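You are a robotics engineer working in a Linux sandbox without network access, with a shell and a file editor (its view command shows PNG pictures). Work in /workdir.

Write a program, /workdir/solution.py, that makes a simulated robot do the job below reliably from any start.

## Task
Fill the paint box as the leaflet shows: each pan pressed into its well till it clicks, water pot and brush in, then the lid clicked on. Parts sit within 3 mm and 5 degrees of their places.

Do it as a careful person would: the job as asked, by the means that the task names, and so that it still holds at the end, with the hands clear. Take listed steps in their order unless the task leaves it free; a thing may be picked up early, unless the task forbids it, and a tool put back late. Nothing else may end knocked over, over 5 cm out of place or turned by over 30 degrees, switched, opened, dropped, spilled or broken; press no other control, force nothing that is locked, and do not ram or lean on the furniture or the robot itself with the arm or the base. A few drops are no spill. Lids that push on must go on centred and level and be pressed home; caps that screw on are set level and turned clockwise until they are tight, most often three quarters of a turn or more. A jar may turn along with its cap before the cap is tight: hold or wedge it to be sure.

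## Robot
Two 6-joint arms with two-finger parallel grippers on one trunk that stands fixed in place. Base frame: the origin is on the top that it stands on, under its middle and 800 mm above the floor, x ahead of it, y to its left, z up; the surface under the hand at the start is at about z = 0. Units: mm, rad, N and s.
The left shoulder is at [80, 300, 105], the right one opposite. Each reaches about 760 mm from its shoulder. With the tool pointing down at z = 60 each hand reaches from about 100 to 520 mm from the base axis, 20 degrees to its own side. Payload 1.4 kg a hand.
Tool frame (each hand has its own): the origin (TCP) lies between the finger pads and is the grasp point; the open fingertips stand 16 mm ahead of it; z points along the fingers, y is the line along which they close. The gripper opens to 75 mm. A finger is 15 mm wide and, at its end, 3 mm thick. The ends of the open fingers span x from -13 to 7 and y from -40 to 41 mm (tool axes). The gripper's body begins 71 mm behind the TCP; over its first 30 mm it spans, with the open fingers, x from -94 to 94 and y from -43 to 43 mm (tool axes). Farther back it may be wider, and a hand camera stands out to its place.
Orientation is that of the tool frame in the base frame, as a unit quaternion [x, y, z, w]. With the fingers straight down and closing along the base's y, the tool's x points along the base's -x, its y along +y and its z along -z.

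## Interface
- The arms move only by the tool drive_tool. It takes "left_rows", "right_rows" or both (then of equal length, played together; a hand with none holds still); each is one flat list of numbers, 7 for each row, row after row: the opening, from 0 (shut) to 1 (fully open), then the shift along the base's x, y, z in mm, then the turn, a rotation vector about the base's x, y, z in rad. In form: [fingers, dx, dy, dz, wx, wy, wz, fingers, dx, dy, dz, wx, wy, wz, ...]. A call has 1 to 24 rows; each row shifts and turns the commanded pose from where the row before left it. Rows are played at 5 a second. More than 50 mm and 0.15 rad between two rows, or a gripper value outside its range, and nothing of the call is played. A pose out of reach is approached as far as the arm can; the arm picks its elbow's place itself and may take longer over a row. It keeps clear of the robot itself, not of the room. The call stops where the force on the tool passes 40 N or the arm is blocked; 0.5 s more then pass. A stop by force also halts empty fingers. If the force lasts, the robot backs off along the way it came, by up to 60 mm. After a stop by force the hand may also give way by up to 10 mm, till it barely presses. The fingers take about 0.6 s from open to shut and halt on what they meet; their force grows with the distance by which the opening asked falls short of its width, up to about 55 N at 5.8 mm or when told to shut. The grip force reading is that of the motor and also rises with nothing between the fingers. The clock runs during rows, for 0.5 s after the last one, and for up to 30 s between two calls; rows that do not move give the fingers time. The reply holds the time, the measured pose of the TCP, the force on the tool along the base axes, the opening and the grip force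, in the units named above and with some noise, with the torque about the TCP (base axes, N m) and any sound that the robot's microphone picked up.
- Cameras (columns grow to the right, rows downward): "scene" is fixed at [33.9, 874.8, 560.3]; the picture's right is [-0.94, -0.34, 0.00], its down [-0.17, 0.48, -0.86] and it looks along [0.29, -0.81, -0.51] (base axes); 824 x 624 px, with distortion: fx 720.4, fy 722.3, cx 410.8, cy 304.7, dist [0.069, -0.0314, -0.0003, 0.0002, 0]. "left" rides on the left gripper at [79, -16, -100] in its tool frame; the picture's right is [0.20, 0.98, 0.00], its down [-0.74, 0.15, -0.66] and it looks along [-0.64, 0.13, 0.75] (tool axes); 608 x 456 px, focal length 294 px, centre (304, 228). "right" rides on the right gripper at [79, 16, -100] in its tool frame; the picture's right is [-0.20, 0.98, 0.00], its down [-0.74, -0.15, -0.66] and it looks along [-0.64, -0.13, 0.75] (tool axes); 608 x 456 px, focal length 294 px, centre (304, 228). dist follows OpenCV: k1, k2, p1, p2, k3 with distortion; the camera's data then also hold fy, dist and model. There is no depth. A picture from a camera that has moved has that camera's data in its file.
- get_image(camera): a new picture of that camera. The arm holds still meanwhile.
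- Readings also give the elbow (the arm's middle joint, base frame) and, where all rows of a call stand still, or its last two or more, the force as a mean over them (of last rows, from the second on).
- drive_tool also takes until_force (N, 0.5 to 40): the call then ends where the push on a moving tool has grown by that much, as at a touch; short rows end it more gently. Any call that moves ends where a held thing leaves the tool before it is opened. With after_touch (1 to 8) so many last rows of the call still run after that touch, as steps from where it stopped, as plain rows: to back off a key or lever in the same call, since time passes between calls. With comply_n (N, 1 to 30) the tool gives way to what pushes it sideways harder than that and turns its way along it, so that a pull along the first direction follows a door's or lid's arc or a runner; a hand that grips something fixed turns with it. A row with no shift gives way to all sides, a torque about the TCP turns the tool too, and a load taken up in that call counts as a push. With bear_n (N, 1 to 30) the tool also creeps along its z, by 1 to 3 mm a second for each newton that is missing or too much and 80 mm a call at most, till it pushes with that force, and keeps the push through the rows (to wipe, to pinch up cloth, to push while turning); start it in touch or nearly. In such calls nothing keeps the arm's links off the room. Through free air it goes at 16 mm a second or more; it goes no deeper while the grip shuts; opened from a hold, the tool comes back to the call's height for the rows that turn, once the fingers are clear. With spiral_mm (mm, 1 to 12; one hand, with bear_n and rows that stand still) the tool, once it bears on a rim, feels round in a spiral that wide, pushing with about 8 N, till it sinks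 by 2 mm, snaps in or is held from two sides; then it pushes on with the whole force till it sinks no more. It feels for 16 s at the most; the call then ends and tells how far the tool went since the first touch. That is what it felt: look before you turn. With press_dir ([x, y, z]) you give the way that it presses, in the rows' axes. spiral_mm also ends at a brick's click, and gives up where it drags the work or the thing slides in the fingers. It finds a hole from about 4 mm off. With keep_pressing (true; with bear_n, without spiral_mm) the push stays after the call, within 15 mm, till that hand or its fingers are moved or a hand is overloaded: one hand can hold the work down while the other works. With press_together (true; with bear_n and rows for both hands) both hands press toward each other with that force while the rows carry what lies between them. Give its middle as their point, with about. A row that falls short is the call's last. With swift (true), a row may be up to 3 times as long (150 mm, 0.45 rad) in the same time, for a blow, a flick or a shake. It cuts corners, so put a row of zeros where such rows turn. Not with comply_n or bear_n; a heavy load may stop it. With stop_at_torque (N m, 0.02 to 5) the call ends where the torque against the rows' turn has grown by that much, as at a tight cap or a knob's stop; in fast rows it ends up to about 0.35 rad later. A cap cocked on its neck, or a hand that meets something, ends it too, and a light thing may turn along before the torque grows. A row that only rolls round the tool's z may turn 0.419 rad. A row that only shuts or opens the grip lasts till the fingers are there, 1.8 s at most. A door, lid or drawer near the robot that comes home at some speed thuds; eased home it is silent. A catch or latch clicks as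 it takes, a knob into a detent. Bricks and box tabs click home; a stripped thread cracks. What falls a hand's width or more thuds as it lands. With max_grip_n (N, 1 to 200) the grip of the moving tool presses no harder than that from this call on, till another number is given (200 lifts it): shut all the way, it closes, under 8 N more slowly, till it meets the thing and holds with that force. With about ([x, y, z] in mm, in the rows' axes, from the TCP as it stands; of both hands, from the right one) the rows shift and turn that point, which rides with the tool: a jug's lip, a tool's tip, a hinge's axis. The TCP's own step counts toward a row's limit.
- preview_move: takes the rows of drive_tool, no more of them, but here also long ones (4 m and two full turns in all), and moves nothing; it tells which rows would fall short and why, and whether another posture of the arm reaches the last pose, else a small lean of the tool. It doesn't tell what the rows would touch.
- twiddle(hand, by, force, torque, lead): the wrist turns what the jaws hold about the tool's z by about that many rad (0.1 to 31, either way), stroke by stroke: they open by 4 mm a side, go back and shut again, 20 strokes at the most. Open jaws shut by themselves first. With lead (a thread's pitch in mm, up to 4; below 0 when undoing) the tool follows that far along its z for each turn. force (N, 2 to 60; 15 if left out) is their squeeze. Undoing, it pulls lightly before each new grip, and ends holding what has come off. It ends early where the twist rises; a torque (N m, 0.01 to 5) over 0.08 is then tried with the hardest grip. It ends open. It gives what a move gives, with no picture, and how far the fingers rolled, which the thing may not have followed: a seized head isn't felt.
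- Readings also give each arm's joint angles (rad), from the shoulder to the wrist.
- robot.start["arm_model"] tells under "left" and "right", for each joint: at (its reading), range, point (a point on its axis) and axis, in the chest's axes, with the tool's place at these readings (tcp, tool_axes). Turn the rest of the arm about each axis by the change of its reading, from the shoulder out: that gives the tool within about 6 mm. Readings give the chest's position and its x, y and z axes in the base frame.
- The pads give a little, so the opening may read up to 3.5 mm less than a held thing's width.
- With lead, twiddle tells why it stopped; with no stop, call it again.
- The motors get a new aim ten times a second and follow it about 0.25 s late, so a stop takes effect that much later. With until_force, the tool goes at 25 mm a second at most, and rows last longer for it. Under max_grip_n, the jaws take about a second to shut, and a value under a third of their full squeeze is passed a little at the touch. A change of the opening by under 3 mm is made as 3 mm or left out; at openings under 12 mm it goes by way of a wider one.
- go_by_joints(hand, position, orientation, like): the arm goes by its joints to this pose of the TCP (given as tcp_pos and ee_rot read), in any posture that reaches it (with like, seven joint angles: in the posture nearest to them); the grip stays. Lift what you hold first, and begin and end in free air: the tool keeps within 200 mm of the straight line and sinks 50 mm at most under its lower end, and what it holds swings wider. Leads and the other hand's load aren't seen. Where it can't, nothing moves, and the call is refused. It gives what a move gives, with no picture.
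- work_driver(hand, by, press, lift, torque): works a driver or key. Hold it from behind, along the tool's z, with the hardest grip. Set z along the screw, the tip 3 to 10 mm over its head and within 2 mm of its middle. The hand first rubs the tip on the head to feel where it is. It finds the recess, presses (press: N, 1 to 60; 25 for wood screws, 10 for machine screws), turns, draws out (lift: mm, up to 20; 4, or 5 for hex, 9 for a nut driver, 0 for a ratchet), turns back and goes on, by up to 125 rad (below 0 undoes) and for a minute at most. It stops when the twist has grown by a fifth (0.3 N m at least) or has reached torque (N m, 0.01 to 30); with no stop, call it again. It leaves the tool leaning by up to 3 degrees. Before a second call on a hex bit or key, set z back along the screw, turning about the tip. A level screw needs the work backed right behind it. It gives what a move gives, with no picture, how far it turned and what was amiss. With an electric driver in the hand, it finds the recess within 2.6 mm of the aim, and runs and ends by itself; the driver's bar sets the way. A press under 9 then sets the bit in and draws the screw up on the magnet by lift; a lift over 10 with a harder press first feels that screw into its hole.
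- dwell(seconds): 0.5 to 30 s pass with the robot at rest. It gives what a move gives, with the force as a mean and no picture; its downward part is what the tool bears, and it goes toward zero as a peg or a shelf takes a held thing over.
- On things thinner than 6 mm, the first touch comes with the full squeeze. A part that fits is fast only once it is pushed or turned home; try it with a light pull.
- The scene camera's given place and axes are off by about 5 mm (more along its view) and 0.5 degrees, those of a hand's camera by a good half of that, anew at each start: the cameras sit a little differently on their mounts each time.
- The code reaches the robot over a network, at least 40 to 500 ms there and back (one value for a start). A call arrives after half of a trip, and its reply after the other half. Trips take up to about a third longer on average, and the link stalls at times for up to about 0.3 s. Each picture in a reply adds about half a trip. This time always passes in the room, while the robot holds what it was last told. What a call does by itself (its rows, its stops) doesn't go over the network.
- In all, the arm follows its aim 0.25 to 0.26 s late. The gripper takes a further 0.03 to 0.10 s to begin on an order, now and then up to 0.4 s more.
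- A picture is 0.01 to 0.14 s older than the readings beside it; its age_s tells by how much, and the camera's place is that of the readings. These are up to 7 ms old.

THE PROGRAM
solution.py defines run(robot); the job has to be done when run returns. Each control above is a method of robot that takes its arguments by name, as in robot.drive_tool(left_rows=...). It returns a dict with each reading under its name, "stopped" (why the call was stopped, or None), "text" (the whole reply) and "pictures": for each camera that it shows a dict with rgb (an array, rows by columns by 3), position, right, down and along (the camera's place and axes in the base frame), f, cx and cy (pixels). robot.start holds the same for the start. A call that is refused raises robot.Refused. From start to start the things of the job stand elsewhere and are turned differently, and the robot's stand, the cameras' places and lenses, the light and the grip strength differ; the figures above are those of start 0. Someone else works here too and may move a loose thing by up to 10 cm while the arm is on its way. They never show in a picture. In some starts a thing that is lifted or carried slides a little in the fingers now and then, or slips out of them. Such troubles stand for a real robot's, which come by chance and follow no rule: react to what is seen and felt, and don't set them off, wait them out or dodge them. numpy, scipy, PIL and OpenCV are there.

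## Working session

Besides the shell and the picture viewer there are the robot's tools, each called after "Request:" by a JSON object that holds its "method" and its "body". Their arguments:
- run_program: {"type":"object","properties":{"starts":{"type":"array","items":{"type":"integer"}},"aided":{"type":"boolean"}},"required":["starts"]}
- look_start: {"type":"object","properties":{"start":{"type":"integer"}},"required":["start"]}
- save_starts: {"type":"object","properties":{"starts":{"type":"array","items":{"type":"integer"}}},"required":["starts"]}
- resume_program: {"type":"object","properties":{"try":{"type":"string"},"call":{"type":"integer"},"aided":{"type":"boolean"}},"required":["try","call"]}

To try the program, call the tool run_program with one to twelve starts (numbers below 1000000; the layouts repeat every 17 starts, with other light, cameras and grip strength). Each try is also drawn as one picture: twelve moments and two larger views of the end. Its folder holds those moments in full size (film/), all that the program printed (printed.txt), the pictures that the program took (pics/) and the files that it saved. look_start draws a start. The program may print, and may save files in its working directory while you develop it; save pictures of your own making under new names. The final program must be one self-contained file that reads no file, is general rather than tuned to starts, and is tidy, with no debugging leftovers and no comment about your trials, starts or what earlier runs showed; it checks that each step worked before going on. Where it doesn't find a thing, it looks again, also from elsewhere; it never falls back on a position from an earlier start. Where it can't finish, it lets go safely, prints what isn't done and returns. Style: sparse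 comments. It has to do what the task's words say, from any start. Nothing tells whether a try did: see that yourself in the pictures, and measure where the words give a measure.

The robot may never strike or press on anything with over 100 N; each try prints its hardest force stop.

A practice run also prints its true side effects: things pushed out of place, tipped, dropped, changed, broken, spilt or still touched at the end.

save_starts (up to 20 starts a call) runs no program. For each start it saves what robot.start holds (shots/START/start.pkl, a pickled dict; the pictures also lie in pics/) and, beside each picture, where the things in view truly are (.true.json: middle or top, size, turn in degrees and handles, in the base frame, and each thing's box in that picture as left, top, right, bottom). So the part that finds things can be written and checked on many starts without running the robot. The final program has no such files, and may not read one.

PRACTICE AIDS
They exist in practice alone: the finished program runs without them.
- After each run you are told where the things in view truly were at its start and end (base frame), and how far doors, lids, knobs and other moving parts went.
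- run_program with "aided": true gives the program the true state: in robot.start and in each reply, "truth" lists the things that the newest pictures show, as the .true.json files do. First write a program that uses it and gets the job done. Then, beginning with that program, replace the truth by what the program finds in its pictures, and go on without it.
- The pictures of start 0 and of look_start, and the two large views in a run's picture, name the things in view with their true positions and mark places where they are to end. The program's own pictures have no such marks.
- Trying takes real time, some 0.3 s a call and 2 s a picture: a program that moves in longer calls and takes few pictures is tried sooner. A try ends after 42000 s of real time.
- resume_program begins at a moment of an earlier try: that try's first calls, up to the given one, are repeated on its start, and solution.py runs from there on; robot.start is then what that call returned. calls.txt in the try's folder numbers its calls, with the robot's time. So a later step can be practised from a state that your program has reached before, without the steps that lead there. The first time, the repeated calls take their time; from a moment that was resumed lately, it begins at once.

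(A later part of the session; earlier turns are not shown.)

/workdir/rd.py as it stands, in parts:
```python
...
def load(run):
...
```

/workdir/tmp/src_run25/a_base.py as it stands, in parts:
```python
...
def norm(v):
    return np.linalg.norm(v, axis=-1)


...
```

```bash
cd /workdir && python - <<'E'
import pickle,numpy as np,glob
f=open(glob.glob('runs/025_start111*')[0]+'/log.pkl','rb')
last={}
i=0
while True:
    try:n,k,r=pickle.load(f)
    except EOFError:break
    for t in r.get('truth') or []:
        c=np.array(t['centre'])
        if i==0: print(t['name'],t['centre'],t.get('size'),t.get('yaw'))
        elif t['name'] not in last: print(i,'new',t['name'],t['centre'],t.get('size'))
        elif np.linalg.norm(c-last[t['name']][0])>1.5 and not any(w in t['name'] for w in('pan','lid','brush','little')): print(i,t['name'],last[t['name']],c)
        last[t['name']]=(c,i)
    i+=1
E
```

```text
little water pot [220.0, 103.0, 23.0] [36.0, 36.0, 27.0] -90.0
short mop brush [360.0, -50.0, 23.0] [12.0, 12.0, 150.0] 56.0
yellow paint pan [310.0, 149.0, 17.0] [22.0, 33.0, 16.0] -103.0
orange paint pan [134.0, 253.0, 11.0] [22.0, 33.0, 16.0] -14.0
red paint pan [309.0, 307.0, 8.0] [22.0, 33.0, 16.0] 142.0
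pink paint pan [273.0, 202.0, 17.0] [22.0, 33.0, 16.0] 47.0
purple paint pan [146.0, 88.0, 14.0] [22.0, 33.0, 16.0] 76.0
blue paint pan [426.0, 145.0, 12.0] [22.0, 33.0, 16.0] -6.0
green paint pan [424.0, 201.0, 14.0] [22.0, 33.0, 16.0] 94.0
brown paint pan [376.0, 329.0, 8.0] [22.0, 33.0, 16.0] 9.0
paint box lid [281.0, -242.0, 37.0] [210.0, 125.0, 55.0] 174.0
paint dish [500.0, -250.0, 11.0] [86.0, 82.0, 22.0] 90.0
paint dish [510.0, -345.0, 11.0] [86.0, 82.0, 22.0] 90.0
paint dish [500.0, -440.0, 11.0] [86.0, 82.0, 22.0] 90.0
paint box leaflet [569.0, 150.0, 133.0] [420.0, 193.0, 265.0] -94.0
dish of linseed oil [490.0, -130.0, 11.0] [86.0, 82.0, 22.0] 90.0
1 paint dish (array([ 500., -440.,   11.]), 0) [ 500. -250.   11.]
1 paint dish (array([ 500., -250.,   11.]), 1) [ 510. -345.   11.]
1 paint dish (array([ 510., -345.,   11.]), 1) [ 500. -440.   11.]
2 paint dish (array([ 500., -440.,   11.]), 1) [ 500. -250.   11.]
2 paint dish (array([ 500., -250.,   11.]), 2) [ 510. -345.   11.]
2 paint dish (array([ 510., -345.,   11.]), 2) [ 500. -440.   11.]
3 paint dish (array([ 500., -440.,   11.]), 2) [ 500. -250.   11.]
3 paint dish (array([ 500., -250.,   11.]), 3) [ 510. -345.   11.]
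3 paint dish (array([ 510., -345.,   11.]), 3) [ 500. -440.   11.]
4 paint dish (array([ 500., -440.,   11.]), 3) [ 500. -250.   11.]
4 paint dish (array([ 500., -250.,   11.]), 4) [ 510. -345.   11.]
4 paint dish (array([ 510., -345.,   11.]), 4) [ 500. -440.   11.]
5 new hair dryer switch [468.0, 512.0, 51.0] None
5 paint dish (array([ 500., -440.,   11.]), 4) [ 500. -250.   11.]
5 new hair dryer [483.0, 468.0, 36.0] [165.0, 187.0, 74.0]
5 paint dish (array([ 500., -250.,   11.]), 5) [ 510. -345.   11.]
5 paint dish (array([ 510., -345.,   11.]), 5) [ 500. -440.   11.]
6 paint dish (array([ 500., -440.,   11.]), 5) [ 500. -250.   11.]
6 paint dish (array([ 500., -250.,   11.]), 6) [ 510. -345.   11.]
6 paint dish (array([ 510., -345.,   11.]), 6) [ 500. -440.   11.]
7 paint dish (array([ 500., -440.,   11.]), 6) [ 500. -250.   11.]
7 paint dish (array([ 500., -250.,   11.]), 7) [ 510. -345.   11.]
7 paint dish (array([ 510., -345.,   11.]), 7) [ 500. -440.   11.]
7 new varnish tub [615.0, -290.0, 30.0] [72.0, 68.0, 60.0]
8 paint dish (array([ 500., -440.,   11.]), 7) [ 500. -250.   11.]
8 paint dish (array([ 500., -250.,   11.]), 8) [ 510. -345.   11.]
8 paint dish (array([ 510., -345.,   11.]), 8) [ 500. -440.   11.]
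9 paint dish (array([ 500., -440.,   11.]), 8) [ 500. -250.   11.]
9 paint dish (array([ 500., -250.,   11.]), 9) [ 510. -345.   11.]
9 paint dish (array([ 510., -345.,   11.]), 9) [ 500. -440.   11.]
10 paint dish (array([ 500., -440.,   11.]), 9) [ 500. -250.   11.]
10 paint dish (array([ 500., -250.,   11.]), 10) [ 510. -345.   11.]
10 paint dish (array([ 510., -345.,   11.]), 10) [ 500. -440.   11.]
11 paint dish (array([ 500., -440.,   11.]), 10) [ 500. -250.   11.]
11 paint dish (array([ 500., -250.,   11.]), 11) [ 510. -345.   11.]
11 new porcelain paint box [235.0, -50.0, 19.0] [210.0, 125.0, 19.0]
11 new paint box board [285.0, -50.0, 11.0] [600.0, 260.0, 21.0]
11 paint dish (array([ 510., -345.,   11.]), 11) [ 500. -440.   11.]
12 paint dish (array([ 500., -440.,   11.]), 11) [ 500. -250.   11.]
12 paint dish (array([ 500., -250.,   11.]), 12) [ 510. -345.   11.]
12 paint dish (array([ 510., -345.,   11.]), 12) [ 500. -440.   11.]
13 paint dish (array([ 500., -440.,   11.]), 12) [ 500. -250.   11.]
13 paint dish (array([ 500., -250.,   11.]), 13) [ 510. -345.   11.]
13 paint dish (array([ 510., -345.,   11.]), 13) [ 500. -440.   11.]
14 paint dish (array([ 500., -440.,   11.]), 13) [ 500. -250.   11.]
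14 paint dish (array([ 500., -250.,   11.]), 14) [ 510. -345.   11.]
14 paint dish (array([ 510., -345.,   11.]), 14) [ 500. -440.   11.]
15 paint dish (array([ 500., -440.,   11.]), 14) [ 500. -250.   11.]
15 paint dish (array([ 500., -250.,   11.]), 15) [ 510. -345.   11.]
15 paint dish (array([ 510., -345.,   11.]), 15) [ 500. -440.   11.]
16 paint dish (array([ 500., -440.,   11.]), 15) [ 500. -250.   11.]
16 paint dish (array([ 500., -250.,   11.]), 16) [ 510. -345.   11.]
16 paint dish (array([ 510., -345.,   11.]), 16) [ 500. -440.   11.]
17 paint dish (array([ 500., -440.,   11.]), 16) [ 500. -250.   11.]
17 paint dish (array([ 500., -250.,   11.]), 17) [ 510. -345.   11.]
17 paint dish (array([ 510., -345.,   11.]), 17) [ 500. -440.   11.]
18 new sharpener button [498.0, -590.0, 119.0] None
18 new blunt pencil [342.0, -600.0, 3.0] [165.0, 8.0, 7.0]
18 blunt pencil (array([ 342., -600.,    3.]), 18) [ 314. -590.    3.]
18 blunt pencil (array([ 314., -590.,    3.]), 18) [ 370. -610.    3.]
19 blunt pencil (array([ 370., -610.,    3.]), 18) [ 342. -600.    3.]
19 blunt pencil (array([ 342., -600.,    3.]), 19) [ 314. -590.    3.]
19 blunt pencil (array([ 314., -590.,    3.]), 19) [ 370. -610.    3.]
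20 blunt pencil (array([ 370., -610.,    3.]), 19) [ 314. -590.    3.]
20 blunt pencil (array([ 314., -590.,    3.]), 20) [ 342. -600.    3.]
20 blunt pencil (array([ 342., -600.,    3.]), 20) [ 370. -610.    3.]
21 blunt pencil (array([ 370., -610.,    3.]), 20) [ 314. -590.    3.]
21 blunt pencil (array([ 314., -590.,    3.]), 21) [ 342. -600.    3.]
21 new rinsing jar [220.0, -670.0, 50.0] [80.0, 76.0, 100.0]
21 blunt pencil (array([ 342., -600.,    3.]), 21) [ 370. -610.    3.]
22 paint dish (array([ 500., -440.,   11.]), 19) [ 500. -250.   11.]
26 new glass muller [590.0, -130.0, 51.0] [66.0, 66.0, 102.0]
35 paint dish (array([ 500., -250.,   11.]), 27) [ 500. -440.   11.]
35 paint dish (array([ 500., -440.,   11.]), 35) [ 510. -345.   11.]
35 blunt pencil (array([ 370., -610.,    3.]), 21) [ 314. -590.    3.]
35 blunt pencil (array([ 314., -590.,    3.]), 35) [ 342. -600.    3.]
36 blunt pencil (array([ 342., -600.,    3.]), 35) [ 314. -590.    3.]
36 blunt pencil (array([ 314., -590.,    3.]), 36) [ 342. -600.    3.]
36 blunt pencil (array([ 342., -600.,    3.]), 36) [ 370. -610.    3.]
37 blunt pencil (array([ 370., -610.,    3.]), 36) [ 314. -590.    3.]
37 blunt pencil (array([ 314., -590.,    3.]), 37) [ 342. -600.    3.]
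37 blunt pencil (array([ 342., -600.,    3.]), 37) [ 370. -610.    3.]
38 blunt pencil (array([ 370., -610.,    3.]), 37) [ 314. -590.    3.]
38 blunt pencil (array([ 314., -590.,    3.]), 38) [ 342. -600.    3.]
38 blunt pencil (array([ 342., -600.,    3.]), 38) [ 370. -610.    3.]
39 blunt pencil (array([ 370., -610.,    3.]), 38) [ 314. -590.    3.]
39 blunt pencil (array([ 314., -590.,    3.]), 39) [ 342. -600.    3.]
39 blunt pencil (array([ 342., -600.,    3.]), 39) [ 370. -610.    3.]
40 blunt pencil (array([ 370., -610.,    3.]), 39) [ 314. -590.    3.]
40 blunt pencil (array([ 314., -590.,    3.]), 40) [ 342. -600.    3.]
40 blunt pencil (array([ 342., -600.,    3.]), 40) [ 370. -610.    3.]
41 blunt pencil (array([ 370., -610.,    3.]), 40) [ 314. -590.    3.]
41 blunt pencil (array([ 314., -590.,    3.]), 41) [ 342. -600.    3.]
42 blunt pencil (array([ 342., -600.,    3.]), 41) [ 314. -590.    3.]
42 blunt pencil (array([ 314., -590.,    3.]), 42) [ 342. -600.    3.]
43 blunt pencil (array([ 342., -600.,    3.]), 42) [ 314. -590.    3.]
43 blunt pencil (array([ 314., -590.,    3.]), 43) [ 342. -600.    3.]
44 blunt pencil (array([ 342., -600.,    3.]), 43) [ 314. -590.    3.]
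44 blunt pencil (array([ 314., -590.,    3.]), 44) [ 342. -600.    3.]
45 blunt pencil (array([ 342., -600.,    3.]), 44) [ 314. -590.    3.]
45 blunt pencil (array([ 314., -590.,    3.]), 45) [ 342. -600.    3.]
46 blunt pencil (array([ 342., -600.,    3.]), 45) [ 314. -590.    3.]
46 blunt pencil (array([ 314., -590.,    3.]), 46) [ 342. -600.    3.]
47 blunt pencil (array([ 342., -600.,    3.]), 46) [ 314. -590.    3.]
47 blunt pencil (array([ 314., -590.,    3.]), 47) [ 342. -600.    3.]
48 blunt pencil (array([ 342., -600.,    3.]), 47) [ 314. -590.    3.]
48 blunt pencil (array([ 314., -590.,    3.]), 48) [ 342. -600.    3.]
49 blunt pencil (array([ 342., -600.,    3.]), 48) [ 314. -590.    3.]
49 blunt pencil (array([ 314., -590.,    3.]), 49) [ 342. -600.    3.]
50 blunt pencil (array([ 342., -600.,    3.]), 49) [ 314. -590.    3.]
50 blunt pencil (array([ 314., -590.,    3.]), 50) [ 342. -600.    3.]
51 blunt pencil (array([ 342., -600.,    3.]), 50) [ 314. -590.    3.]
51 blunt pencil (array([ 314., -590.,    3.]), 51) [ 342. -600.    3.]
52 blunt pencil (array([ 342., -600.,    3.]), 51) [ 314. -590.    3.]
52 blunt pencil (array([ 314., -590.,    3.]), 52) [ 342. -600.    3.]
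53 blunt pencil (array([ 342., -600.,    3.]), 52) [ 314. -590.    3.]
53 blunt pencil (array([ 314., -590.,    3.]), 53) [ 342. -600.    3.]
53 blunt pencil (array([ 342., -600.,    3.]), 53) [ 370. -610.    3.]
54 blunt pencil (array([ 370., -610.,    3.]), 53) [ 314. -590.    3.]
54 blunt pencil (array([ 314., -590.,    3.]), 54) [ 342. -600.    3.]
54 blunt pencil (array([ 342., -600.,    3.]), 54) [ 370. -610.    3.]
55 blunt pencil (array([ 370., -610.,    3.]), 54) [ 314. -590.    3.]
55 blunt pencil (array([ 314., -590.,    3.]), 55) [ 342. -600.    3.]
55 blunt pencil (array([ 342., -600.,    3.]), 55) [ 370. -610.    3.]
56 blunt pencil (array([ 370., -610.,    3.]), 55) [ 314. -590.    3.]
56 blunt pencil (array([ 314., -590.,    3.]), 56) [ 342. -600.    3.]
56 blunt pencil (array([ 342., -600.,    3.]), 56) [ 370. -610.    3.]
57 blunt pencil (array([ 370., -610.,    3.]), 56) [ 314. -590.    3.]
57 blunt pencil (array([ 314., -590.,    3.]), 57) [ 342. -600.    3.]
57 blunt pencil (array([ 342., -600.,    3.]), 57) [ 370. -610.    3.]
58 blunt pencil (array([ 370., -610.,    3.]), 57) [ 314. -590.    3.]
58 blunt pencil (array([ 314., -590.,    3.]), 58) [ 342. -600.    3.]
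58 blunt pencil (array([ 342., -600.,    3.]), 58) [ 370. -610.    3.]
59 blunt pencil (array([ 370., -610.,    3.]), 58) [ 314. -590.    3.]
59 blunt pencil (array([ 314., -590.,    3.]), 59) [ 342. -600.    3.]
59 blunt pencil (array([ 342., -600.,    3.]), 59) [ 370. -610.    3.]
60 blunt pencil (array([ 370., -610.,    3.]), 59) [ 314. -590.    3.]
60 blunt pencil (array([ 314., -590.,    3.]), 60) [ 342. -600.    3.]
60 blunt pencil (array([ 342., -600.,    3.]), 60) [ 370. -610.    3.]
61 blunt pencil (array([ 370., -610.,    3.]), 60) [ 314. -590.    3.]
61 blunt pencil (array([ 314., -590.,    3.]), 61) [ 342. -600.    3.]
61 blunt pencil (array([ 342., -600.,    3.]), 61) [ 370. -610.    3.]
62 blunt pencil (array([ 370., -610.,    3.]), 61) [ 314. -590.    3.]
62 blunt pencil (array([ 314., -590.,    3.]), 62) [ 342. -600.    3.]
62 blunt pencil (array([ 342., -600.,    3.]), 62) [ 370. -610.    3.]
63 blunt pencil (array([ 370., -610.,    3.]), 62) [ 314. -590.    3.]
63 blunt pencil (array([ 314., -590.,    3.]), 63) [ 342. -600.    3.]
63 blunt pencil (array([ 342., -600.,    3.]), 63) [ 370. -610.    3.]
64 blunt pencil (array([ 370., -610.,    3.]), 63) [ 314. -590.    3.]
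64 blunt pencil (array([ 314., -590.,    3.]), 64) [ 342. -600.    3.]
64 blunt pencil (array([ 342., -600.,    3.]), 64) [ 370. -610.    3.]
65 blunt pencil (array([ 370., -610.,    3.]), 64) [ 314. -590.    3.]
65 blunt pencil (array([ 314., -590.,    3.]), 65) [ 342. -600.    3.]
65 blunt pencil (array([ 342., -600.,    3.]), 65) [ 370. -610.    3.]
66 blunt pencil (array([ 370., -610.,    3.]), 65) [ 314. -590.    3.]
66 blunt pencil (array([ 314., -590.,    3.]), 66) [ 342. -600.    3.]
66 blunt pencil (array([ 342., -600.,    3.]), 66) [ 370. -610.    3.]
67 blunt pencil (array([ 370., -610.,    3.]), 66) [ 314. -590.    3.]
67 blunt pencil (array([ 314., -590.,    3.]), 67) [ 342. -600.    3.]
67 blunt pencil (array([ 342., -600.,    3.]), 67) [ 370. -610.    3.]
68 blunt pencil (array([ 370., -610.,    3.]), 67) [ 314. -590.    3.]
68 blunt pencil (array([ 314., -590.,    3.]), 68) [ 342. -600.    3.]
68 blunt pencil (array([ 342., -600.,    3.]), 68) [ 370. -610.    3.]
69 blunt pencil (array([ 370., -610.,    3.]), 68) [ 314. -590.    3.]
69 blunt pencil (array([ 314., -590.,    3.]), 69) [ 342. -600.    3.]
69 blunt pencil (array([ 342., -600.,    3.]), 69) [ 370. -610.    3.]
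70 blunt pencil (array([ 370., -610.,    3.]), 69) [ 314. -590.    3.]
70 blunt pencil (array([ 314., -590.,    3.]), 70) [ 342. -600.    3.]
70 blunt pencil (array([ 342., -600.,    3.]), 70) [ 370. -610.    3.]
71 blunt pencil (array([ 370., -610.,    3.]), 70) [ 314. -590.    3.]
71 blunt pencil (array([ 314., -590.,    3.]), 71) [ 342. -600.    3.]
71 blunt pencil (array([ 342., -600.,    3.]), 71) [ 370. -610.    3.]
72 blunt pencil (array([ 370., -610.,    3.]), 71) [ 314. -590.    3.]
72 blunt pencil (array([ 314., -590.,    3.]), 72) [ 342. -600.    3.]
72 blunt pencil (array([ 342., -600.,    3.]), 72) [ 370. -610.    3.]
73 blunt pencil (array([ 370., -610.,    3.]), 72) [ 314. -590.    3.]
73 blunt pencil (array([ 314., -590.,    3.]), 73) [ 342. -600.    3.]
73 blunt pencil (array([ 342., -600.,    3.]), 73) [ 370. -610.    3.]
74 paint dish (array([ 510., -345.,   11.]), 35) [ 500. -250.   11.]
80 paint dish (array([ 500., -250.,   11.]), 80) [ 510. -345.   11.]
81 paint dish (array([ 510., -345.,   11.]), 80) [ 500. -250.   11.]
81 paint dish (array([ 500., -250.,   11.]), 81) [ 510. -345.   11.]
82 blunt pencil (array([ 370., -610.,    3.]), 73) [ 314. -590.    3.]
82 blunt pencil (array([ 314., -590.,    3.]), 82) [ 342. -600.    3.]
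82 blunt pencil (array([ 342., -600.,    3.]), 82) [ 370. -610.    3.]
83 paint box leaflet (array([569., 150., 133.]), 52) [622. 147. 160.]
83 blunt pencil (array([ 370., -610.,    3.]), 82) [ 314. -590.    3.]
83 blunt pencil (array([ 314., -590.,    3.]), 83) [ 342. -600.    3.]
84 blunt pencil (array([ 342., -600.,    3.]), 83) [ 314. -590.    3.]
84 blunt pencil (array([ 314., -590.,    3.]), 84) [ 342. -600.    3.]
85 paint box leaflet (array([622., 147., 160.]), 84) [566. 149. 133.]
85 blunt pencil (array([ 342., -600.,    3.]), 84) [ 314. -590.    3.]
85 blunt pencil (array([ 314., -590.,    3.]), 85) [ 342. -600.    3.]
85 blunt pencil (array([ 342., -600.,    3.]), 85) [ 370. -610.    3.]
86 blunt pencil (array([ 370., -610.,    3.]), 85) [ 314. -590.    3.]
86 blunt pencil (array([ 314., -590.,    3.]), 86) [ 342. -600.    3.]
86 blunt pencil (array([ 342., -600.,    3.]), 86) [ 370. -610.    3.]
87 blunt pencil (array([ 370., -610.,    3.]), 86) [ 314. -590.    3.]
87 blunt pencil (array([ 314., -590.,    3.]), 87) [ 342. -600.    3.]
87 blunt pencil (array([ 342., -600.,    3.]), 87) [ 370. -610.    3.]
88 blunt pencil (array([ 370., -610.,    3.]), 87) [ 314. -590.    3.]
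88 blunt pencil (array([ 314., -590.,    3.]), 88) [ 342. -600.    3.]
< truncated lines 219-1648 >
...il (array([ 370., -610.,    3.]), 716) [ 314. -590.    3.]
717 blunt pencil (array([ 314., -590.,    3.]), 717) [ 342. -600.    3.]
717 blunt pencil (array([ 342., -600.,    3.]), 717) [ 370. -610.    3.]
717 paint dish (array([ 500., -440.,   11.]), 717) [ 510. -345.   11.]
718 blunt pencil (array([ 370., -610.,    3.]), 717) [ 314. -590.    3.]
718 blunt pencil (array([ 314., -590.,    3.]), 718) [ 342. -600.    3.]
718 blunt pencil (array([ 342., -600.,    3.]), 718) [ 370. -610.    3.]
718 paint dish (array([ 510., -345.,   11.]), 717) [ 500. -440.   11.]
718 paint dish (array([ 500., -440.,   11.]), 718) [ 510. -345.   11.]
719 blunt pencil (array([ 370., -610.,    3.]), 718) [ 314. -590.    3.]
719 blunt pencil (array([ 314., -590.,    3.]), 719) [ 342. -600.    3.]
719 blunt pencil (array([ 342., -600.,    3.]), 719) [ 370. -610.    3.]
720 blunt pencil (array([ 370., -610.,    3.]), 719) [ 314. -590.    3.]
720 blunt pencil (array([ 314., -590.,    3.]), 720) [ 342. -600.    3.]
720 blunt pencil (array([ 342., -600.,    3.]), 720) [ 370. -610.    3.]
721 blunt pencil (array([ 370., -610.,    3.]), 720) [ 314. -590.    3.]
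721 blunt pencil (array([ 314., -590.,    3.]), 721) [ 342. -600.    3.]
722 blunt pencil (array([ 342., -600.,    3.]), 721) [ 314. -590.    3.]
722 blunt pencil (array([ 314., -590.,    3.]), 722) [ 342. -600.    3.]
723 blunt pencil (array([ 342., -600.,    3.]), 722) [ 314. -590.    3.]
723 blunt pencil (array([ 314., -590.,    3.]), 723) [ 342. -600.    3.]
723 blunt pencil (array([ 342., -600.,    3.]), 723) [ 370. -610.    3.]
724 paint dish (array([ 510., -345.,   11.]), 718) [ 500. -250.   11.]
724 paint dish (array([ 500., -250.,   11.]), 724) [ 510. -345.   11.]
724 paint dish (array([ 510., -345.,   11.]), 724) [ 500. -440.   11.]
725 paint dish (array([ 500., -440.,   11.]), 724) [ 500. -250.   11.]
725 paint dish (array([ 500., -250.,   11.]), 725) [ 510. -345.   11.]
725 paint dish (array([ 510., -345.,   11.]), 725) [ 500. -440.   11.]
726 blunt pencil (array([ 370., -610.,    3.]), 723) [ 342. -600.    3.]
726 blunt pencil (array([ 342., -600.,    3.]), 726) [ 314. -590.    3.]
726 blunt pencil (array([ 314., -590.,    3.]), 726) [ 370. -610.    3.]
727 blunt pencil (array([ 370., -610.,    3.]), 726) [ 342. -600.    3.]
727 blunt pencil (array([ 342., -600.,    3.]), 727) [ 314. -590.    3.]
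727 blunt pencil (array([ 314., -590.,    3.]), 727) [ 370. -610.    3.]
728 blunt pencil (array([ 370., -610.,    3.]), 727) [ 314. -590.    3.]
728 blunt pencil (array([ 314., -590.,    3.]), 728) [ 342. -600.    3.]
728 blunt pencil (array([ 342., -600.,    3.]), 728) [ 370. -610.    3.]
729 blunt pencil (array([ 370., -610.,    3.]), 728) [ 314. -590.    3.]
729 blunt pencil (array([ 314., -590.,    3.]), 729) [ 342. -600.    3.]
729 blunt pencil (array([ 342., -600.,    3.]), 729) [ 370. -610.    3.]
730 paint dish (array([ 500., -440.,   11.]), 727) [ 500. -250.   11.]
748 blunt pencil (array([ 370., -610.,    3.]), 729) [ 314. -590.    3.]
748 blunt pencil (array([ 314., -590.,    3.]), 748) [ 342. -600.    3.]
748 blunt pencil (array([ 342., -600.,    3.]), 748) [ 370. -610.    3.]
749 blunt pencil (array([ 370., -610.,    3.]), 748) [ 314. -590.    3.]
749 blunt pencil (array([ 314., -590.,    3.]), 749) [ 342. -600.    3.]
750 blunt pencil (array([ 342., -600.,    3.]), 749) [ 314. -590.    3.]
750 blunt pencil (array([ 314., -590.,    3.]), 750) [ 342. -600.    3.]
751 blunt pencil (array([ 342., -600.,    3.]), 750) [ 314. -590.    3.]
751 blunt pencil (array([ 314., -590.,    3.]), 751) [ 342. -600.    3.]
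752 blunt pencil (array([ 342., -600.,    3.]), 751) [ 314. -590.    3.]
752 blunt pencil (array([ 314., -590.,    3.]), 752) [ 342. -600.    3.]
753 blunt pencil (array([ 342., -600.,    3.]), 752) [ 314. -590.    3.]
753 blunt pencil (array([ 314., -590.,    3.]), 753) [ 342. -600.    3.]
753 blunt pencil (array([ 342., -600.,    3.]), 753) [ 370. -610.    3.]
753 paint dish (array([ 500., -250.,   11.]), 747) [ 500. -440.   11.]
754 blunt pencil (array([ 370., -610.,    3.]), 753) [ 314. -590.    3.]
754 blunt pencil (array([ 314., -590.,    3.]), 754) [ 342. -600.    3.]
754 blunt pencil (array([ 342., -600.,    3.]), 754) [ 370. -610.    3.]
755 blunt pencil (array([ 370., -610.,    3.]), 754) [ 314. -590.    3.]
755 blunt pencil (array([ 314., -590.,    3.]), 755) [ 342. -600.    3.]
755 blunt pencil (array([ 342., -600.,    3.]), 755) [ 370. -610.    3.]
756 blunt pencil (array([ 370., -610.,    3.]), 755) [ 314. -590.    3.]
756 blunt pencil (array([ 314., -590.,    3.]), 756) [ 342. -600.    3.]
756 blunt pencil (array([ 342., -600.,    3.]), 756) [ 370. -610.    3.]
757 blunt pencil (array([ 370., -610.,    3.]), 756) [ 314. -590.    3.]
757 blunt pencil (array([ 314., -590.,    3.]), 757) [ 342. -600.    3.]
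757 blunt pencil (array([ 342., -600.,    3.]), 757) [ 370. -610.    3.]
758 blunt pencil (array([ 370., -610.,    3.]), 757) [ 314. -590.    3.]
758 blunt pencil (array([ 314., -590.,    3.]), 758) [ 342. -600.    3.]
758 blunt pencil (array([ 342., -600.,    3.]), 758) [ 370. -610.    3.]
759 blunt pencil (array([ 370., -610.,    3.]), 758) [ 314. -590.    3.]
759 blunt pencil (array([ 314., -590.,    3.]), 759) [ 342. -600.    3.]
759 blunt pencil (array([ 342., -600.,    3.]), 759) [ 370. -610.    3.]
760 blunt pencil (array([ 370., -610.,    3.]), 759) [ 314. -590.    3.]
760 blunt pencil (array([ 314., -590.,    3.]), 760) [ 342. -600.    3.]
760 blunt pencil (array([ 342., -600.,    3.]), 760) [ 370. -610.    3.]
760 paint dish (array([ 500., -440.,   11.]), 760) [ 510. -345.   11.]
761 blunt pencil (array([ 370., -610.,    3.]), 760) [ 314. -590.    3.]
761 blunt pencil (array([ 314., -590.,    3.]), 761) [ 342. -600.    3.]
761 blunt pencil (array([ 342., -600.,    3.]), 761) [ 370. -610.    3.]
761 paint dish (array([ 510., -345.,   11.]), 760) [ 500. -440.   11.]
761 paint dish (array([ 500., -440.,   11.]), 761) [ 510. -345.   11.]
762 blunt pencil (array([ 370., -610.,    3.]), 761) [ 314. -590.    3.]
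762 blunt pencil (array([ 314., -590.,    3.]), 762) [ 342. -600.    3.]
762 blunt pencil (array([ 342., -600.,    3.]), 762) [ 370. -610.    3.]
762 paint dish (array([ 510., -345.,   11.]), 761) [ 500. -440.   11.]
762 paint dish (array([ 500., -440.,   11.]), 762) [ 510. -345.   11.]
763 blunt pencil (array([ 370., -610.,    3.]), 762) [ 314. -590.    3.]
763 blunt pencil (array([ 314., -590.,    3.]), 763) [ 342. -600.    3.]
763 blunt pencil (array([ 342., -600.,    3.]), 763) [ 370. -610.    3.]
764 blunt pencil (array([ 370., -610.,    3.]), 763) [ 314. -590.    3.]
764 blunt pencil (array([ 314., -590.,    3.]), 764) [ 342. -600.    3.]
764 blunt pencil (array([ 342., -600.,    3.]), 764) [ 370. -610.    3.]
765 blunt pencil (array([ 370., -610.,    3.]), 764) [ 314. -590.    3.]
765 blunt pencil (array([ 314., -590.,    3.]), 765) [ 342. -600.    3.]
766 blunt pencil (array([ 342., -600.,    3.]), 765) [ 314. -590.    3.]
766 blunt pencil (array([ 314., -590.,    3.]), 766) [ 342. -600.    3.]
767 blunt pencil (array([ 342., -600.,    3.]), 766) [ 314. -590.    3.]
767 blunt pencil (array([ 314., -590.,    3.]), 767) [ 342. -600.    3.]
767 blunt pencil (array([ 342., -600.,    3.]), 767) [ 370. -610.    3.]
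768 paint dish (array([ 510., -345.,   11.]), 762) [ 500. -250.   11.]
768 paint dish (array([ 500., -250.,   11.]), 768) [ 510. -345.   11.]
768 paint dish (array([ 510., -345.,   11.]), 768) [ 500. -440.   11.]
769 paint dish (array([ 500., -440.,   11.]), 768) [ 500. -250.   11.]
769 paint dish (array([ 500., -250.,   11.]), 769) [ 510. -345.   11.]
769 paint dish (array([ 510., -345.,   11.]), 769) [ 500. -440.   11.]
770 blunt pencil (array([ 370., -610.,    3.]), 767) [ 314. -590.    3.]
770 blunt pencil (array([ 314., -590.,    3.]), 770) [ 342. -600.    3.]
770 blunt pencil (array([ 342., -600.,    3.]), 770) [ 370. -610.    3.]
771 blunt pencil (array([ 370., -610.,    3.]), 770) [ 314. -590.    3.]
771 blunt pencil (array([ 314., -590.,    3.]), 771) [ 342. -600.    3.]
771 blunt pencil (array([ 342., -600.,    3.]), 771) [ 370. -610.    3.]
772 blunt pencil (array([ 370., -610.,    3.]), 771) [ 314. -590.    3.]
772 blunt pencil (array([ 314., -590.,    3.]), 772) [ 342. -600.    3.]
772 blunt pencil (array([ 342., -600.,    3.]), 772) [ 370. -610.    3.]
773 blunt pencil (array([ 370., -610.,    3.]), 772) [ 314. -590.    3.]
773 blunt pencil (array([ 314., -590.,    3.]), 773) [ 342. -600.    3.]
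774 blunt pencil (array([ 342., -600.,    3.]), 773) [ 314. -590.    3.]
774 blunt pencil (array([ 314., -590.,    3.]), 774) [ 342. -600.    3.]
775 paint dish (array([ 500., -440.,   11.]), 772) [ 500. -250.   11.]
783 blunt pencil (array([ 342., -600.,    3.]), 774) [ 314. -590.    3.]
783 blunt pencil (array([ 314., -590.,    3.]), 783) [ 342. -600.    3.]
783 blunt pencil (array([ 342., -600.,    3.]), 783) [ 370. -610.    3.]
784 blunt pencil (array([ 370., -610.,    3.]), 783) [ 314. -590.    3.]
784 blunt pencil (array([ 314., -590.,    3.]), 784) [ 342. -600.    3.]
784 blunt pencil (array([ 342., -600.,    3.]), 784) [ 370. -610.    3.]
784 paint dish (array([ 500., -250.,   11.]), 782) [ 500. -440.   11.]
785 blunt pencil (array([ 370., -610.,    3.]), 784) [ 314. -590.    3.]
785 blunt pencil (array([ 314., -590.,    3.]), 785) [ 342. -600.    3.]
785 blunt pencil (array([ 342., -600.,    3.]), 785) [ 370. -610.    3.]
786 blunt pencil (array([ 370., -610.,    3.]), 785) [ 314. -590.    3.]
786 blunt pencil (array([ 314., -590.,    3.]), 786) [ 342. -600.    3.]
786 blunt pencil (array([ 342., -600.,    3.]), 786) [ 370. -610.    3.]
787 blunt pencil (array([ 370., -610.,    3.]), 786) [ 314. -590.    3.]
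787 blunt pencil (array([ 314., -590.,    3.]), 787) [ 342. -600.    3.]
787 blunt pencil (array([ 342., -600.,    3.]), 787) [ 370. -610.    3.]
788 blunt pencil (array([ 370., -610.,    3.]), 787) [ 314. -590.    3.]
788 blunt pencil (array([ 314., -590.,    3.]), 788) [ 342. -600.    3.]
788 blunt pencil (array([ 342., -600.,    3.]), 788) [ 370. -610.    3.]
789 blunt pencil (array([ 370., -610.,    3.]), 788) [ 314. -590.    3.]
789 blunt pencil (array([ 314., -590.,    3.]), 789) [ 342. -600.    3.]
789 blunt pencil (array([ 342., -600.,    3.]), 789) [ 370. -610.    3.]
790 blunt pencil (array([ 370., -610.,    3.]), 789) [ 314. -590.    3.]
790 blunt pencil (array([ 314., -590.,    3.]), 790) [ 342. -600.    3.]
790 blunt pencil (array([ 342., -600.,    3.]), 790) [ 370. -610.    3.]
791 blunt pencil (array([ 370., -610.,    3.]), 790) [ 314. -590.    3.]
791 blunt pencil (array([ 314., -590.,    3.]), 791) [ 342. -600.    3.]
791 blunt pencil (array([ 342., -600.,    3.]), 791) [ 370. -610.    3.]
792 blunt pencil (array([ 370., -610.,    3.]), 791) [ 314. -590.    3.]
792 blunt pencil (array([ 314., -590.,    3.]), 792) [ 342. -600.    3.]
792 blunt pencil (array([ 342., -600.,    3.]), 792) [ 370. -610.    3.]
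793 blunt pencil (array([ 370., -610.,    3.]), 792) [ 314. -590.    3.]
793 blunt pencil (array([ 314., -590.,    3.]), 793) [ 342. -600.    3.]
793 blunt pencil (array([ 342., -600.,    3.]), 793) [ 370. -610.    3.]
794 blunt pencil (array([ 370., -610.,    3.]), 793) [ 314. -590.    3.]
794 blunt pencil (array([ 314., -590.,    3.]), 794) [ 342. -600.    3.]
794 blunt pencil (array([ 342., -600.,    3.]), 794) [ 370. -610.    3.]
795 blunt pencil (array([ 370., -610.,    3.]), 794) [ 314. -590.    3.]
795 blunt pencil (array([ 314., -590.,    3.]), 795) [ 342. -600.    3.]
795 blunt pencil (array([ 342., -600.,    3.]), 795) [ 370. -610.    3.]
796 blunt pencil (array([ 370., -610.,    3.]), 795) [ 314. -590.    3.]
796 blunt pencil (array([ 314., -590.,    3.]), 796) [ 342. -600.    3.]
796 blunt pencil (array([ 342., -600.,    3.]), 796) [ 370. -610.    3.]
797 blunt pencil (array([ 370., -610.,    3.]), 796) [ 314. -590.    3.]
797 blunt pencil (array([ 314., -590.,    3.]), 797) [ 342. -600.    3.]
797 blunt pencil (array([ 342., -600.,    3.]), 797) [ 370. -610.    3.]
797 paint dish (array([ 500., -440.,   11.]), 797) [ 510. -345.   11.]
798 blunt pencil (array([ 370., -610.,    3.]), 797) [ 314. -590.    3.]
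798 blunt pencil (array([ 314., -590.,    3.]), 798) [ 342. -600.    3.]
798 blunt pencil (array([ 342., -600.,    3.]), 798) [ 370. -610.    3.]
798 paint dish (array([ 510., -345.,   11.]), 797) [ 500. -440.   11.]
798 paint dish (array([ 500., -440.,   11.]), 798) [ 510. -345.   11.]
799 blunt pencil (array([ 370., -610.,    3.]), 798) [ 314. -590.    3.]
799 blunt pencil (array([ 314., -590.,    3.]), 799) [ 342. -600.    3.]
799 blunt pencil (array([ 342., -600.,    3.]), 799) [ 370. -610.    3.]
800 blunt pencil (array([ 370., -610.,    3.]), 799) [ 314. -590.    3.]
800 blunt pencil (array([ 314., -590.,    3.]), 800) [ 342. -600.    3.]
800 blunt pencil (array([ 342., -600.,    3.]), 800) [ 370. -610.    3.]
801 blunt pencil (array([ 370., -610.,    3.]), 800) [ 314. -590.    3.]
801 blunt pencil (array([ 314., -590.,    3.]), 801) [ 342. -600.    3.]
802 blunt pencil (array([ 342., -600.,    3.]), 801) [ 314. -590.    3.]
802 blunt pencil (array([ 314., -590.,    3.]), 802) [ 342. -600.    3.]
803 blunt pencil (array([ 342., -600.,    3.]), 802) [ 314. -590.    3.]
803 blunt pencil (array([ 314., -590.,    3.]), 803) [ 342. -600.    3.]
803 blunt pencil (array([ 342., -600.,    3.]), 803) [ 370. -610.    3.]
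804 paint dish (array([ 510., -345.,   11.]), 804) [ 500. -250.   11.]
804 paint dish (array([ 500., -250.,   11.]), 804) [ 500. -440.   11.]
805 paint dish (array([ 500., -440.,   11.]), 804) [ 510. -345.   11.]
805 paint dish (array([ 510., -345.,   11.]), 805) [ 500. -250.   11.]
805 paint dish (array([ 500., -250.,   11.]), 805) [ 500. -440.   11.]
806 blunt pencil (array([ 370., -610.,    3.]), 803) [ 314. -590.    3.]
806 blunt pencil (array([ 314., -590.,    3.]), 806) [ 342. -600.    3.]
806 blunt pencil (array([ 342., -600.,    3.]), 806) [ 370. -610.    3.]
806 paint dish (array([ 500., -440.,   11.]), 806) [ 510. -345.   11.]
807 paint dish (array([ 510., -345.,   11.]), 806) [ 500. -440.   11.]
807 blunt pencil (array([ 370., -610.,    3.]), 806) [ 314. -590.    3.]
807 blunt pencil (array([ 314., -590.,    3.]), 807) [ 342. -600.    3.]
807 blunt pencil (array([ 342., -600.,    3.]), 807) [ 370. -610.    3.]
808 blunt pencil (array([ 370., -610.,    3.]), 807) [ 314. -590.    3.]
808 blunt pencil (array([ 314., -590.,    3.]), 808) [ 342. -600.    3.]
808 blunt pencil (array([ 342., -600.,    3.]), 808) [ 370. -610.    3.]
809 blunt pencil (array([ 370., -610.,    3.]), 808) [ 314. -590.    3.]
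809 blunt pencil (array([ 314., -590.,    3.]), 809) [ 342. -600.    3.]
809 blunt pencil (array([ 342., -600.,    3.]), 809) [ 370. -610.    3.]
810 paint dish (array([ 500., -440.,   11.]), 807) [ 500. -250.   11.]
```

View /workdir/runs/025_start111/film.png

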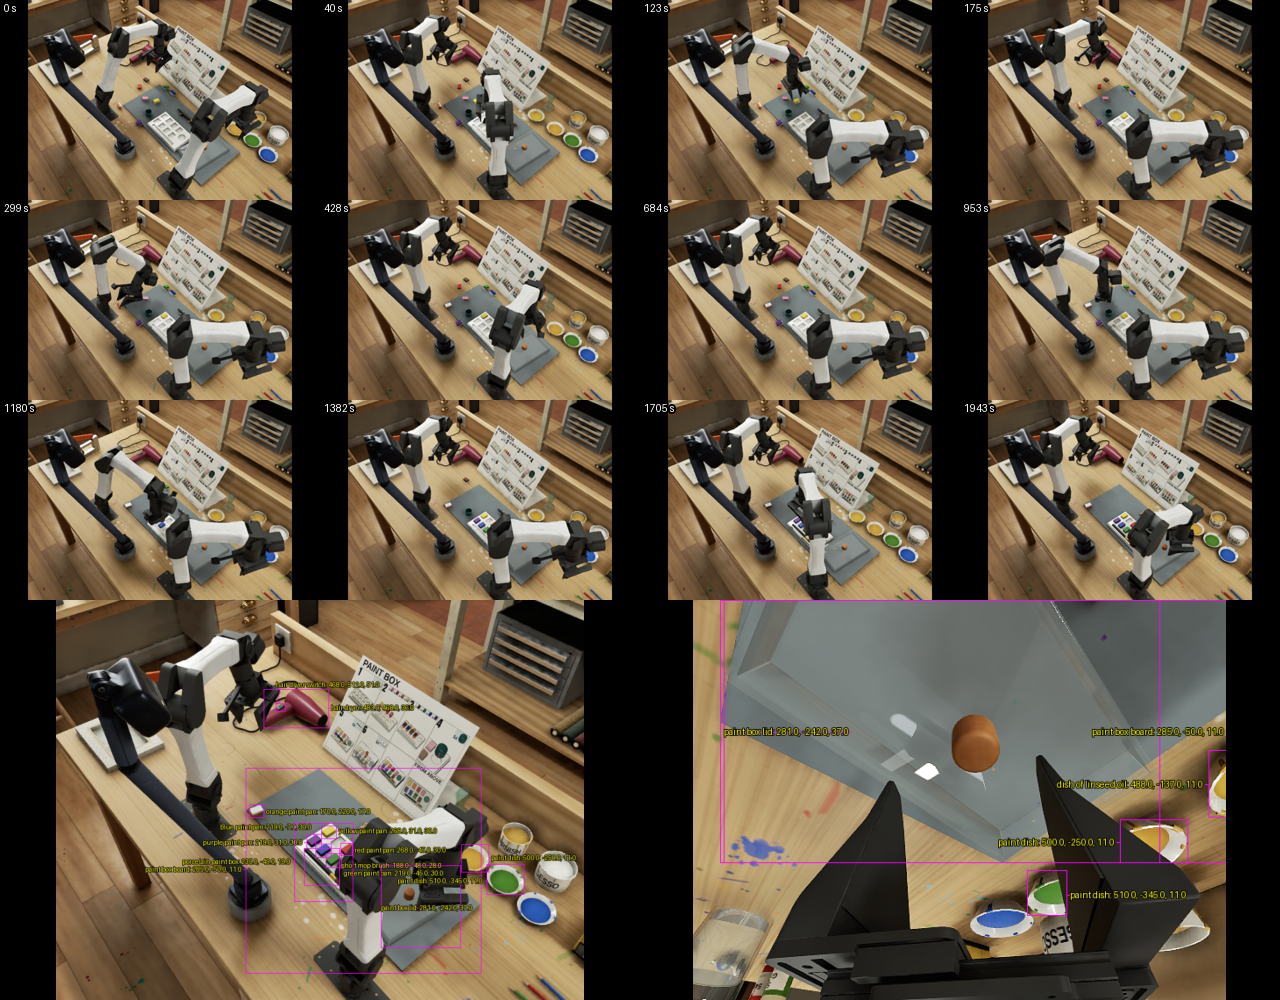

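```bash
cd /workdir && cat > t56.py <<'E'
"""t56.py RUNGLOB...: where unrelated things moved"""
import pickle,numpy as np,glob,sys
for pat in sys.argv[1:]:
  for run in sorted(glob.glob('runs/'+pat+'*')):
    try:f=open(run+'/log.pkl','rb')
    except FileNotFoundError:continue
    seen={};i=0;out=[]
    while True:
        try:n,k,r=pickle.load(f)
        except EOFError:break
        for t in r.get('truth') or []:
            if any(w in t['name'] for w in('paint pan','paint box lid','short mop','little water','porcelain paint')):continue
            c=np.array(t['centre']);L=seen.setdefault(t['name'],[])
            d=min([np.linalg.norm(c-p) for p in L],default=999)
            if d>1.5:
                if d<20 or (d<999 and 'leaflet' in t['name']):out.append(f"  {i} {t['name']} {L[-1]}->{c} L{r['left_tcp_pos'] if 'left_tcp_pos' in r else ''} R{r.get('right_tcp_pos')}")
                L.append(c)
        i+=1
    print(run,i);print('\n'.join(out[:8])) if out else 0
E
python t56.py 025_start111; python - <<'E'
import pickle
for x in pickle.load(open('/workdir/tmp/hist.pkl','rb')):
    if 76<=x[0]<=90: print(x)
E
grep -E "^\[(7[5-9]|8[0-9]) " runs/025_start111*/trace.txt | cut -c1-200
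```

```text
runs/025_start111 823
  83 paint box leaflet [569. 150. 133.]->[622. 147. 160.] L[569.3, 355.2, 160.7] R[260.1, -422.2, 151.4]
  85 paint box leaflet [622. 147. 160.]->[566. 149. 133.] L[407.8, 271.1, 140.3] R[260.1, -422.2, 151.9]
  502 paint box leaflet [566. 149. 133.]->[568. 148. 133.] L[423.6, 201.9, 33.9] R[258.5, -418.9, 151.8]
  701 paint box leaflet [568. 148. 133.]->[584. 124. 133.] L[539.7, 125.9, 151.5] R[259.5, -419.9, 152.2]
  705 paint box leaflet [584. 124. 133.]->[584. 119. 133.] L[516.0, 133.3, 123.9] R[259.3, -419.7, 151.7]
  707 paint box leaflet [584. 119. 133.]->[584. 122. 133.] L[542.5, 125.0, 150.9] R[259.2, -419.6, 151.6]
  709 paint box leaflet [584. 122. 133.]->[584. 113. 133.] L[527.4, 26.9, 142.1] R[259.1, -419.5, 151.5]
  709 dish of linseed oil [ 490. -130.   11.]->[ 488. -137.   11.] L[527.4, 26.9, 142.1] R[259.1, -419.5, 151.5]
(76, [309.5, -246.6, 133.9], [-0.3, -0.9, -3.4], [287.0, 407.6, 151.4])
(78, [305.0, -243.2, 133.1], [-6.1, 0.0, -3.5], [286.5, 407.4, 151.0])
(80, [282.3, -262.3, 99.0], [5.6, 0.6, 2.3], [286.2, 407.3, 150.8])
(82, [259.9, -422.2, 151.0], [-0.4, 0.4, -3.0], [286.0, 407.2, 150.7])
(83, [260.1, -422.2, 151.4], [0.4, 0.3, -2.5], [569.3, 355.2, 160.7])
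(85, [260.1, -422.2, 151.9], [0.5, -1.3, -2.3], [407.8, 271.1, 140.3])
(87, [260.2, -422.3, 152.2], [0.6, 0.8, -2.2], [401.1, 428.6, 138.8])
(89, [260.6, -422.5, 152.4], [1.0, -0.3, -1.2], [243.7, 453.1, 139.6])
[75 181s]   notice []
[77 186s]   notice [('[ 295.2 -222.4   19. ] h1 l0', 0.29, 18)]
[79 193s]   notice [('[ 294.9 -248.9   14.9] h2 l22', 0.3, 24)]
[81 199s]   notice []
[84 208s]   notice [('[592.3 378.5  15.4] h171 l88', 0.37, 17)]
```

```bash
cd /workdir && time python t56.py 025 024 023 022 2>&1 | cut -c1-170 | head -80
```

```text
runs/025_start102 728
runs/025_start103 548
  387 paint box leaflet [620. 155. 133.]->[623. 154. 133.] L[468.9, 167.5, 37.0] R[281.3, -411.2, 150.6]
runs/025_start104 416
runs/025_start105 803
  597 paint box leaflet [606. 294. 133.]->[625. 295. 133.] L[575.5, 283.4, 121.3] R[263.6, -417.8, 149.8]
  599 paint box leaflet [625. 295. 133.]->[634. 292. 133.] L[556.2, 150.4, 110.1] R[263.6, -417.8, 149.8]
  639 paint box leaflet [634. 292. 133.]->[637. 292. 135.] L[545.3, 156.0, 95.0] R[260.5, -420.5, 149.9]
runs/025_start106 477
runs/025_start111 823
  83 paint box leaflet [569. 150. 133.]->[622. 147. 160.] L[569.3, 355.2, 160.7] R[260.1, -422.2, 151.4]
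  85 paint box leaflet [622. 147. 160.]->[566. 149. 133.] L[407.8, 271.1, 140.3] R[260.1, -422.2, 151.9]
  502 paint box leaflet [566. 149. 133.]->[568. 148. 133.] L[423.6, 201.9, 33.9] R[258.5, -418.9, 151.8]
  701 paint box leaflet [568. 148. 133.]->[584. 124. 133.] L[539.7, 125.9, 151.5] R[259.5, -419.9, 152.2]
  705 paint box leaflet [584. 124. 133.]->[584. 119. 133.] L[516.0, 133.3, 123.9] R[259.3, -419.7, 151.7]
  707 paint box leaflet [584. 119. 133.]->[584. 122. 133.] L[542.5, 125.0, 150.9] R[259.2, -419.6, 151.6]
  709 paint box leaflet [584. 122. 133.]->[584. 113. 133.] L[527.4, 26.9, 142.1] R[259.1, -419.5, 151.5]
  709 dish of linseed oil [ 490. -130.   11.]->[ 488. -137.   11.] L[527.4, 26.9, 142.1] R[259.1, -419.5, 151.5]
runs/025_start123 374
runs/025_start133 484
runs/024_start100 471
runs/024_start108 445
runs/024_start109 395
  49 paint box leaflet [608. 150. 133.]->[610. 150. 133.] L[469.2, 265.3, 25.5] R[274.1, -410.5, 149.3]
runs/024_start110 544
runs/024_start115 474
  344 paint box leaflet [555. 190. 133.]->[579. 202. 133.] L[539.1, 237.4, 140.6] R[274.7, -412.5, 151.5]
  346 paint box leaflet [579. 202. 133.]->[586. 201. 134.] L[535.0, 255.9, 116.8] R[274.7, -412.4, 151.5]
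  348 paint box leaflet [586. 201. 134.]->[584. 201. 133.] L[470.8, 269.5, 107.8] R[274.7, -412.5, 151.5]
  350 paint box leaflet [584. 201. 133.]->[584. 195. 133.] L[540.7, 153.4, 146.1] R[274.7, -412.5, 151.5]
runs/024_start124 559
runs/024_start138 499
runs/024_start144 555
runs/024_start145 568
  325 paint box leaflet [569. 150. 133.]->[571. 151. 133.] L[427.0, 144.0, 34.7] R[255.8, -417.4, 150.5]
runs/024_start152 402
real	0m1.700s
user	0m0.735s
sys	0m0.935s
```

```bash
cd /workdir && grep -E "^\[(3[34][0-9]|35[0-9]) " runs/024_start115*/trace.txt | cut -c1-200; cat > t57.py <<'E'
"""t57.py RUN call...: replays and saves the bench's maps at these calls"""
import sys,glob,pickle,os,copy,numpy as np
run=glob.glob('/workdir/runs/'+sys.argv[1]+'*')[0];calls=list(map(int,sys.argv[2:]))
class Stop(BaseException):pass
S={};B=[]
class Replay:
    class Refused(Exception):pass
    def __init__(s):s.f=open(run+'/log.pkl','rb');s.start=pickle.load(s.f)[2];s.n=0
    def __getattr__(s,name):
        def call(**k):
            if s.n+1 in calls:
                b=B[0];S[s.n+1]=dict(wood=b.wood.copy(),seen=b.seen.copy(),hills=b.hills.copy(),board=b.board,box=b.box,leads={t.name:[tuple(x) for x in t.leads] for t in b.things},seated=[t.name for t in b.things if t.seated],truth=dict(ns['_R'][0].truth))
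            try:n,kk,r=pickle.load(s.f)
            except EOFError:raise Stop
            s.n+=1
            if n!=name:print('diverged at',s.n);raise Stop
            if s.n>=max(calls):raise Stop
            return r
        return call
os.chdir('/workdir/tmp');ns={};exec(compile(open(run+'/solution.py').read(),'sol','exec'),ns)
init=ns['Bench'].__init__
def i2(s,r):init(s,r);B.append(s)
ns['Bench'].__init__=i2
try:ns['run'](Replay(),False)
except Stop:pass
pickle.dump(S,open(run+'/maps.pkl','wb'));print(run,list(S))
E
(time python t57.py 024_start115 45 344 346 350) 2>&1 | grep -v "^$" | tail -4 & (python t57.py 025_start111 45 83) | tail -1; wait
```

```text
[330 680s]  let go true [218.0, 4.0, 31.0] h89.0 l0
[332 682s]    box [ 0.1 -0.1  0.7 -0.1 -0.1 -0.3] (289, 0.87)
[332 682s]   misfit [ 0.1  0.3  1.7 -0.7  1.1 -0.5] true [218.0, 4.0, 31.0] h89.0 l0
[334 687s]    box [0.1 2.1 0.3 0.2 0.3 0.4] (298, 0.96)
[334 687s]   misfit [-0.1  0.5  1.6  0.4 -1.1 -0.6] true [218.0, 4.0, 31.0] h89.0 l0
[334 687s]  > push_home
[339 695s]    * ['heard: snap'] None [[1.4, -0.2, 17.8], [0.3, -0.3, 0.0]]
[340 697s]   press True 4 
[343 703s]    box [-0.6 -0.4  0.5  0.  -0.1 -0.2] (302, 0.91)
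[343 703s]   misfit [ 0.2 -0.1  0.4 -1.6  1.4 -0.1] true [218.0, 4.0, 30.0] h89.0 l0
[343 703s] FINISH green pan True clicked True cpu 80
[345 708s]   notice [('[570.7 258.7  11.2] h170 l157', 0.37, 20), ('[565.3 137.7  24.6] h-73 l92', 0.22, 20)]
[347 712s]   notice [('[594.2 132.5  23.8] h166 l88', 0.33, 20), ('[571.9 261.4  13.3] h-1 l90', 0.23, 17)]
[349 718s]   notice []
[351 723s]   notice []
[353 728s]   notice [('[359.6 280.9  13. ] h82 l0', 0.93, 73)]
[353 728s] FOUND brown pan [359.6 280.9  13. ] h82 l0 0.93 true [351.0, 279.0, 17.0] h82.0 l0
[353 728s] plan left g 15 w 32 pitch 0 picklean 0 seat 0.0s
[355 732s]   notice [('[359.4 280.4  12.8] h81 l0', 0.92, 78), ('[551.6 455.6  13.9] h-39 l98', 0.22, 6)]
[359 739s]  picked gap 31.9 hold-nominal [-0.2  0.  -0.3  0.   0.   0. ]
[359 739s]  > insert
/workdir/runs/025_start111 [45, 83]
/workdir/runs/024_start115 [45, 344, 346, 350]
real	1m17.422s
user	1m16.696s
sys	0m0.361s
```

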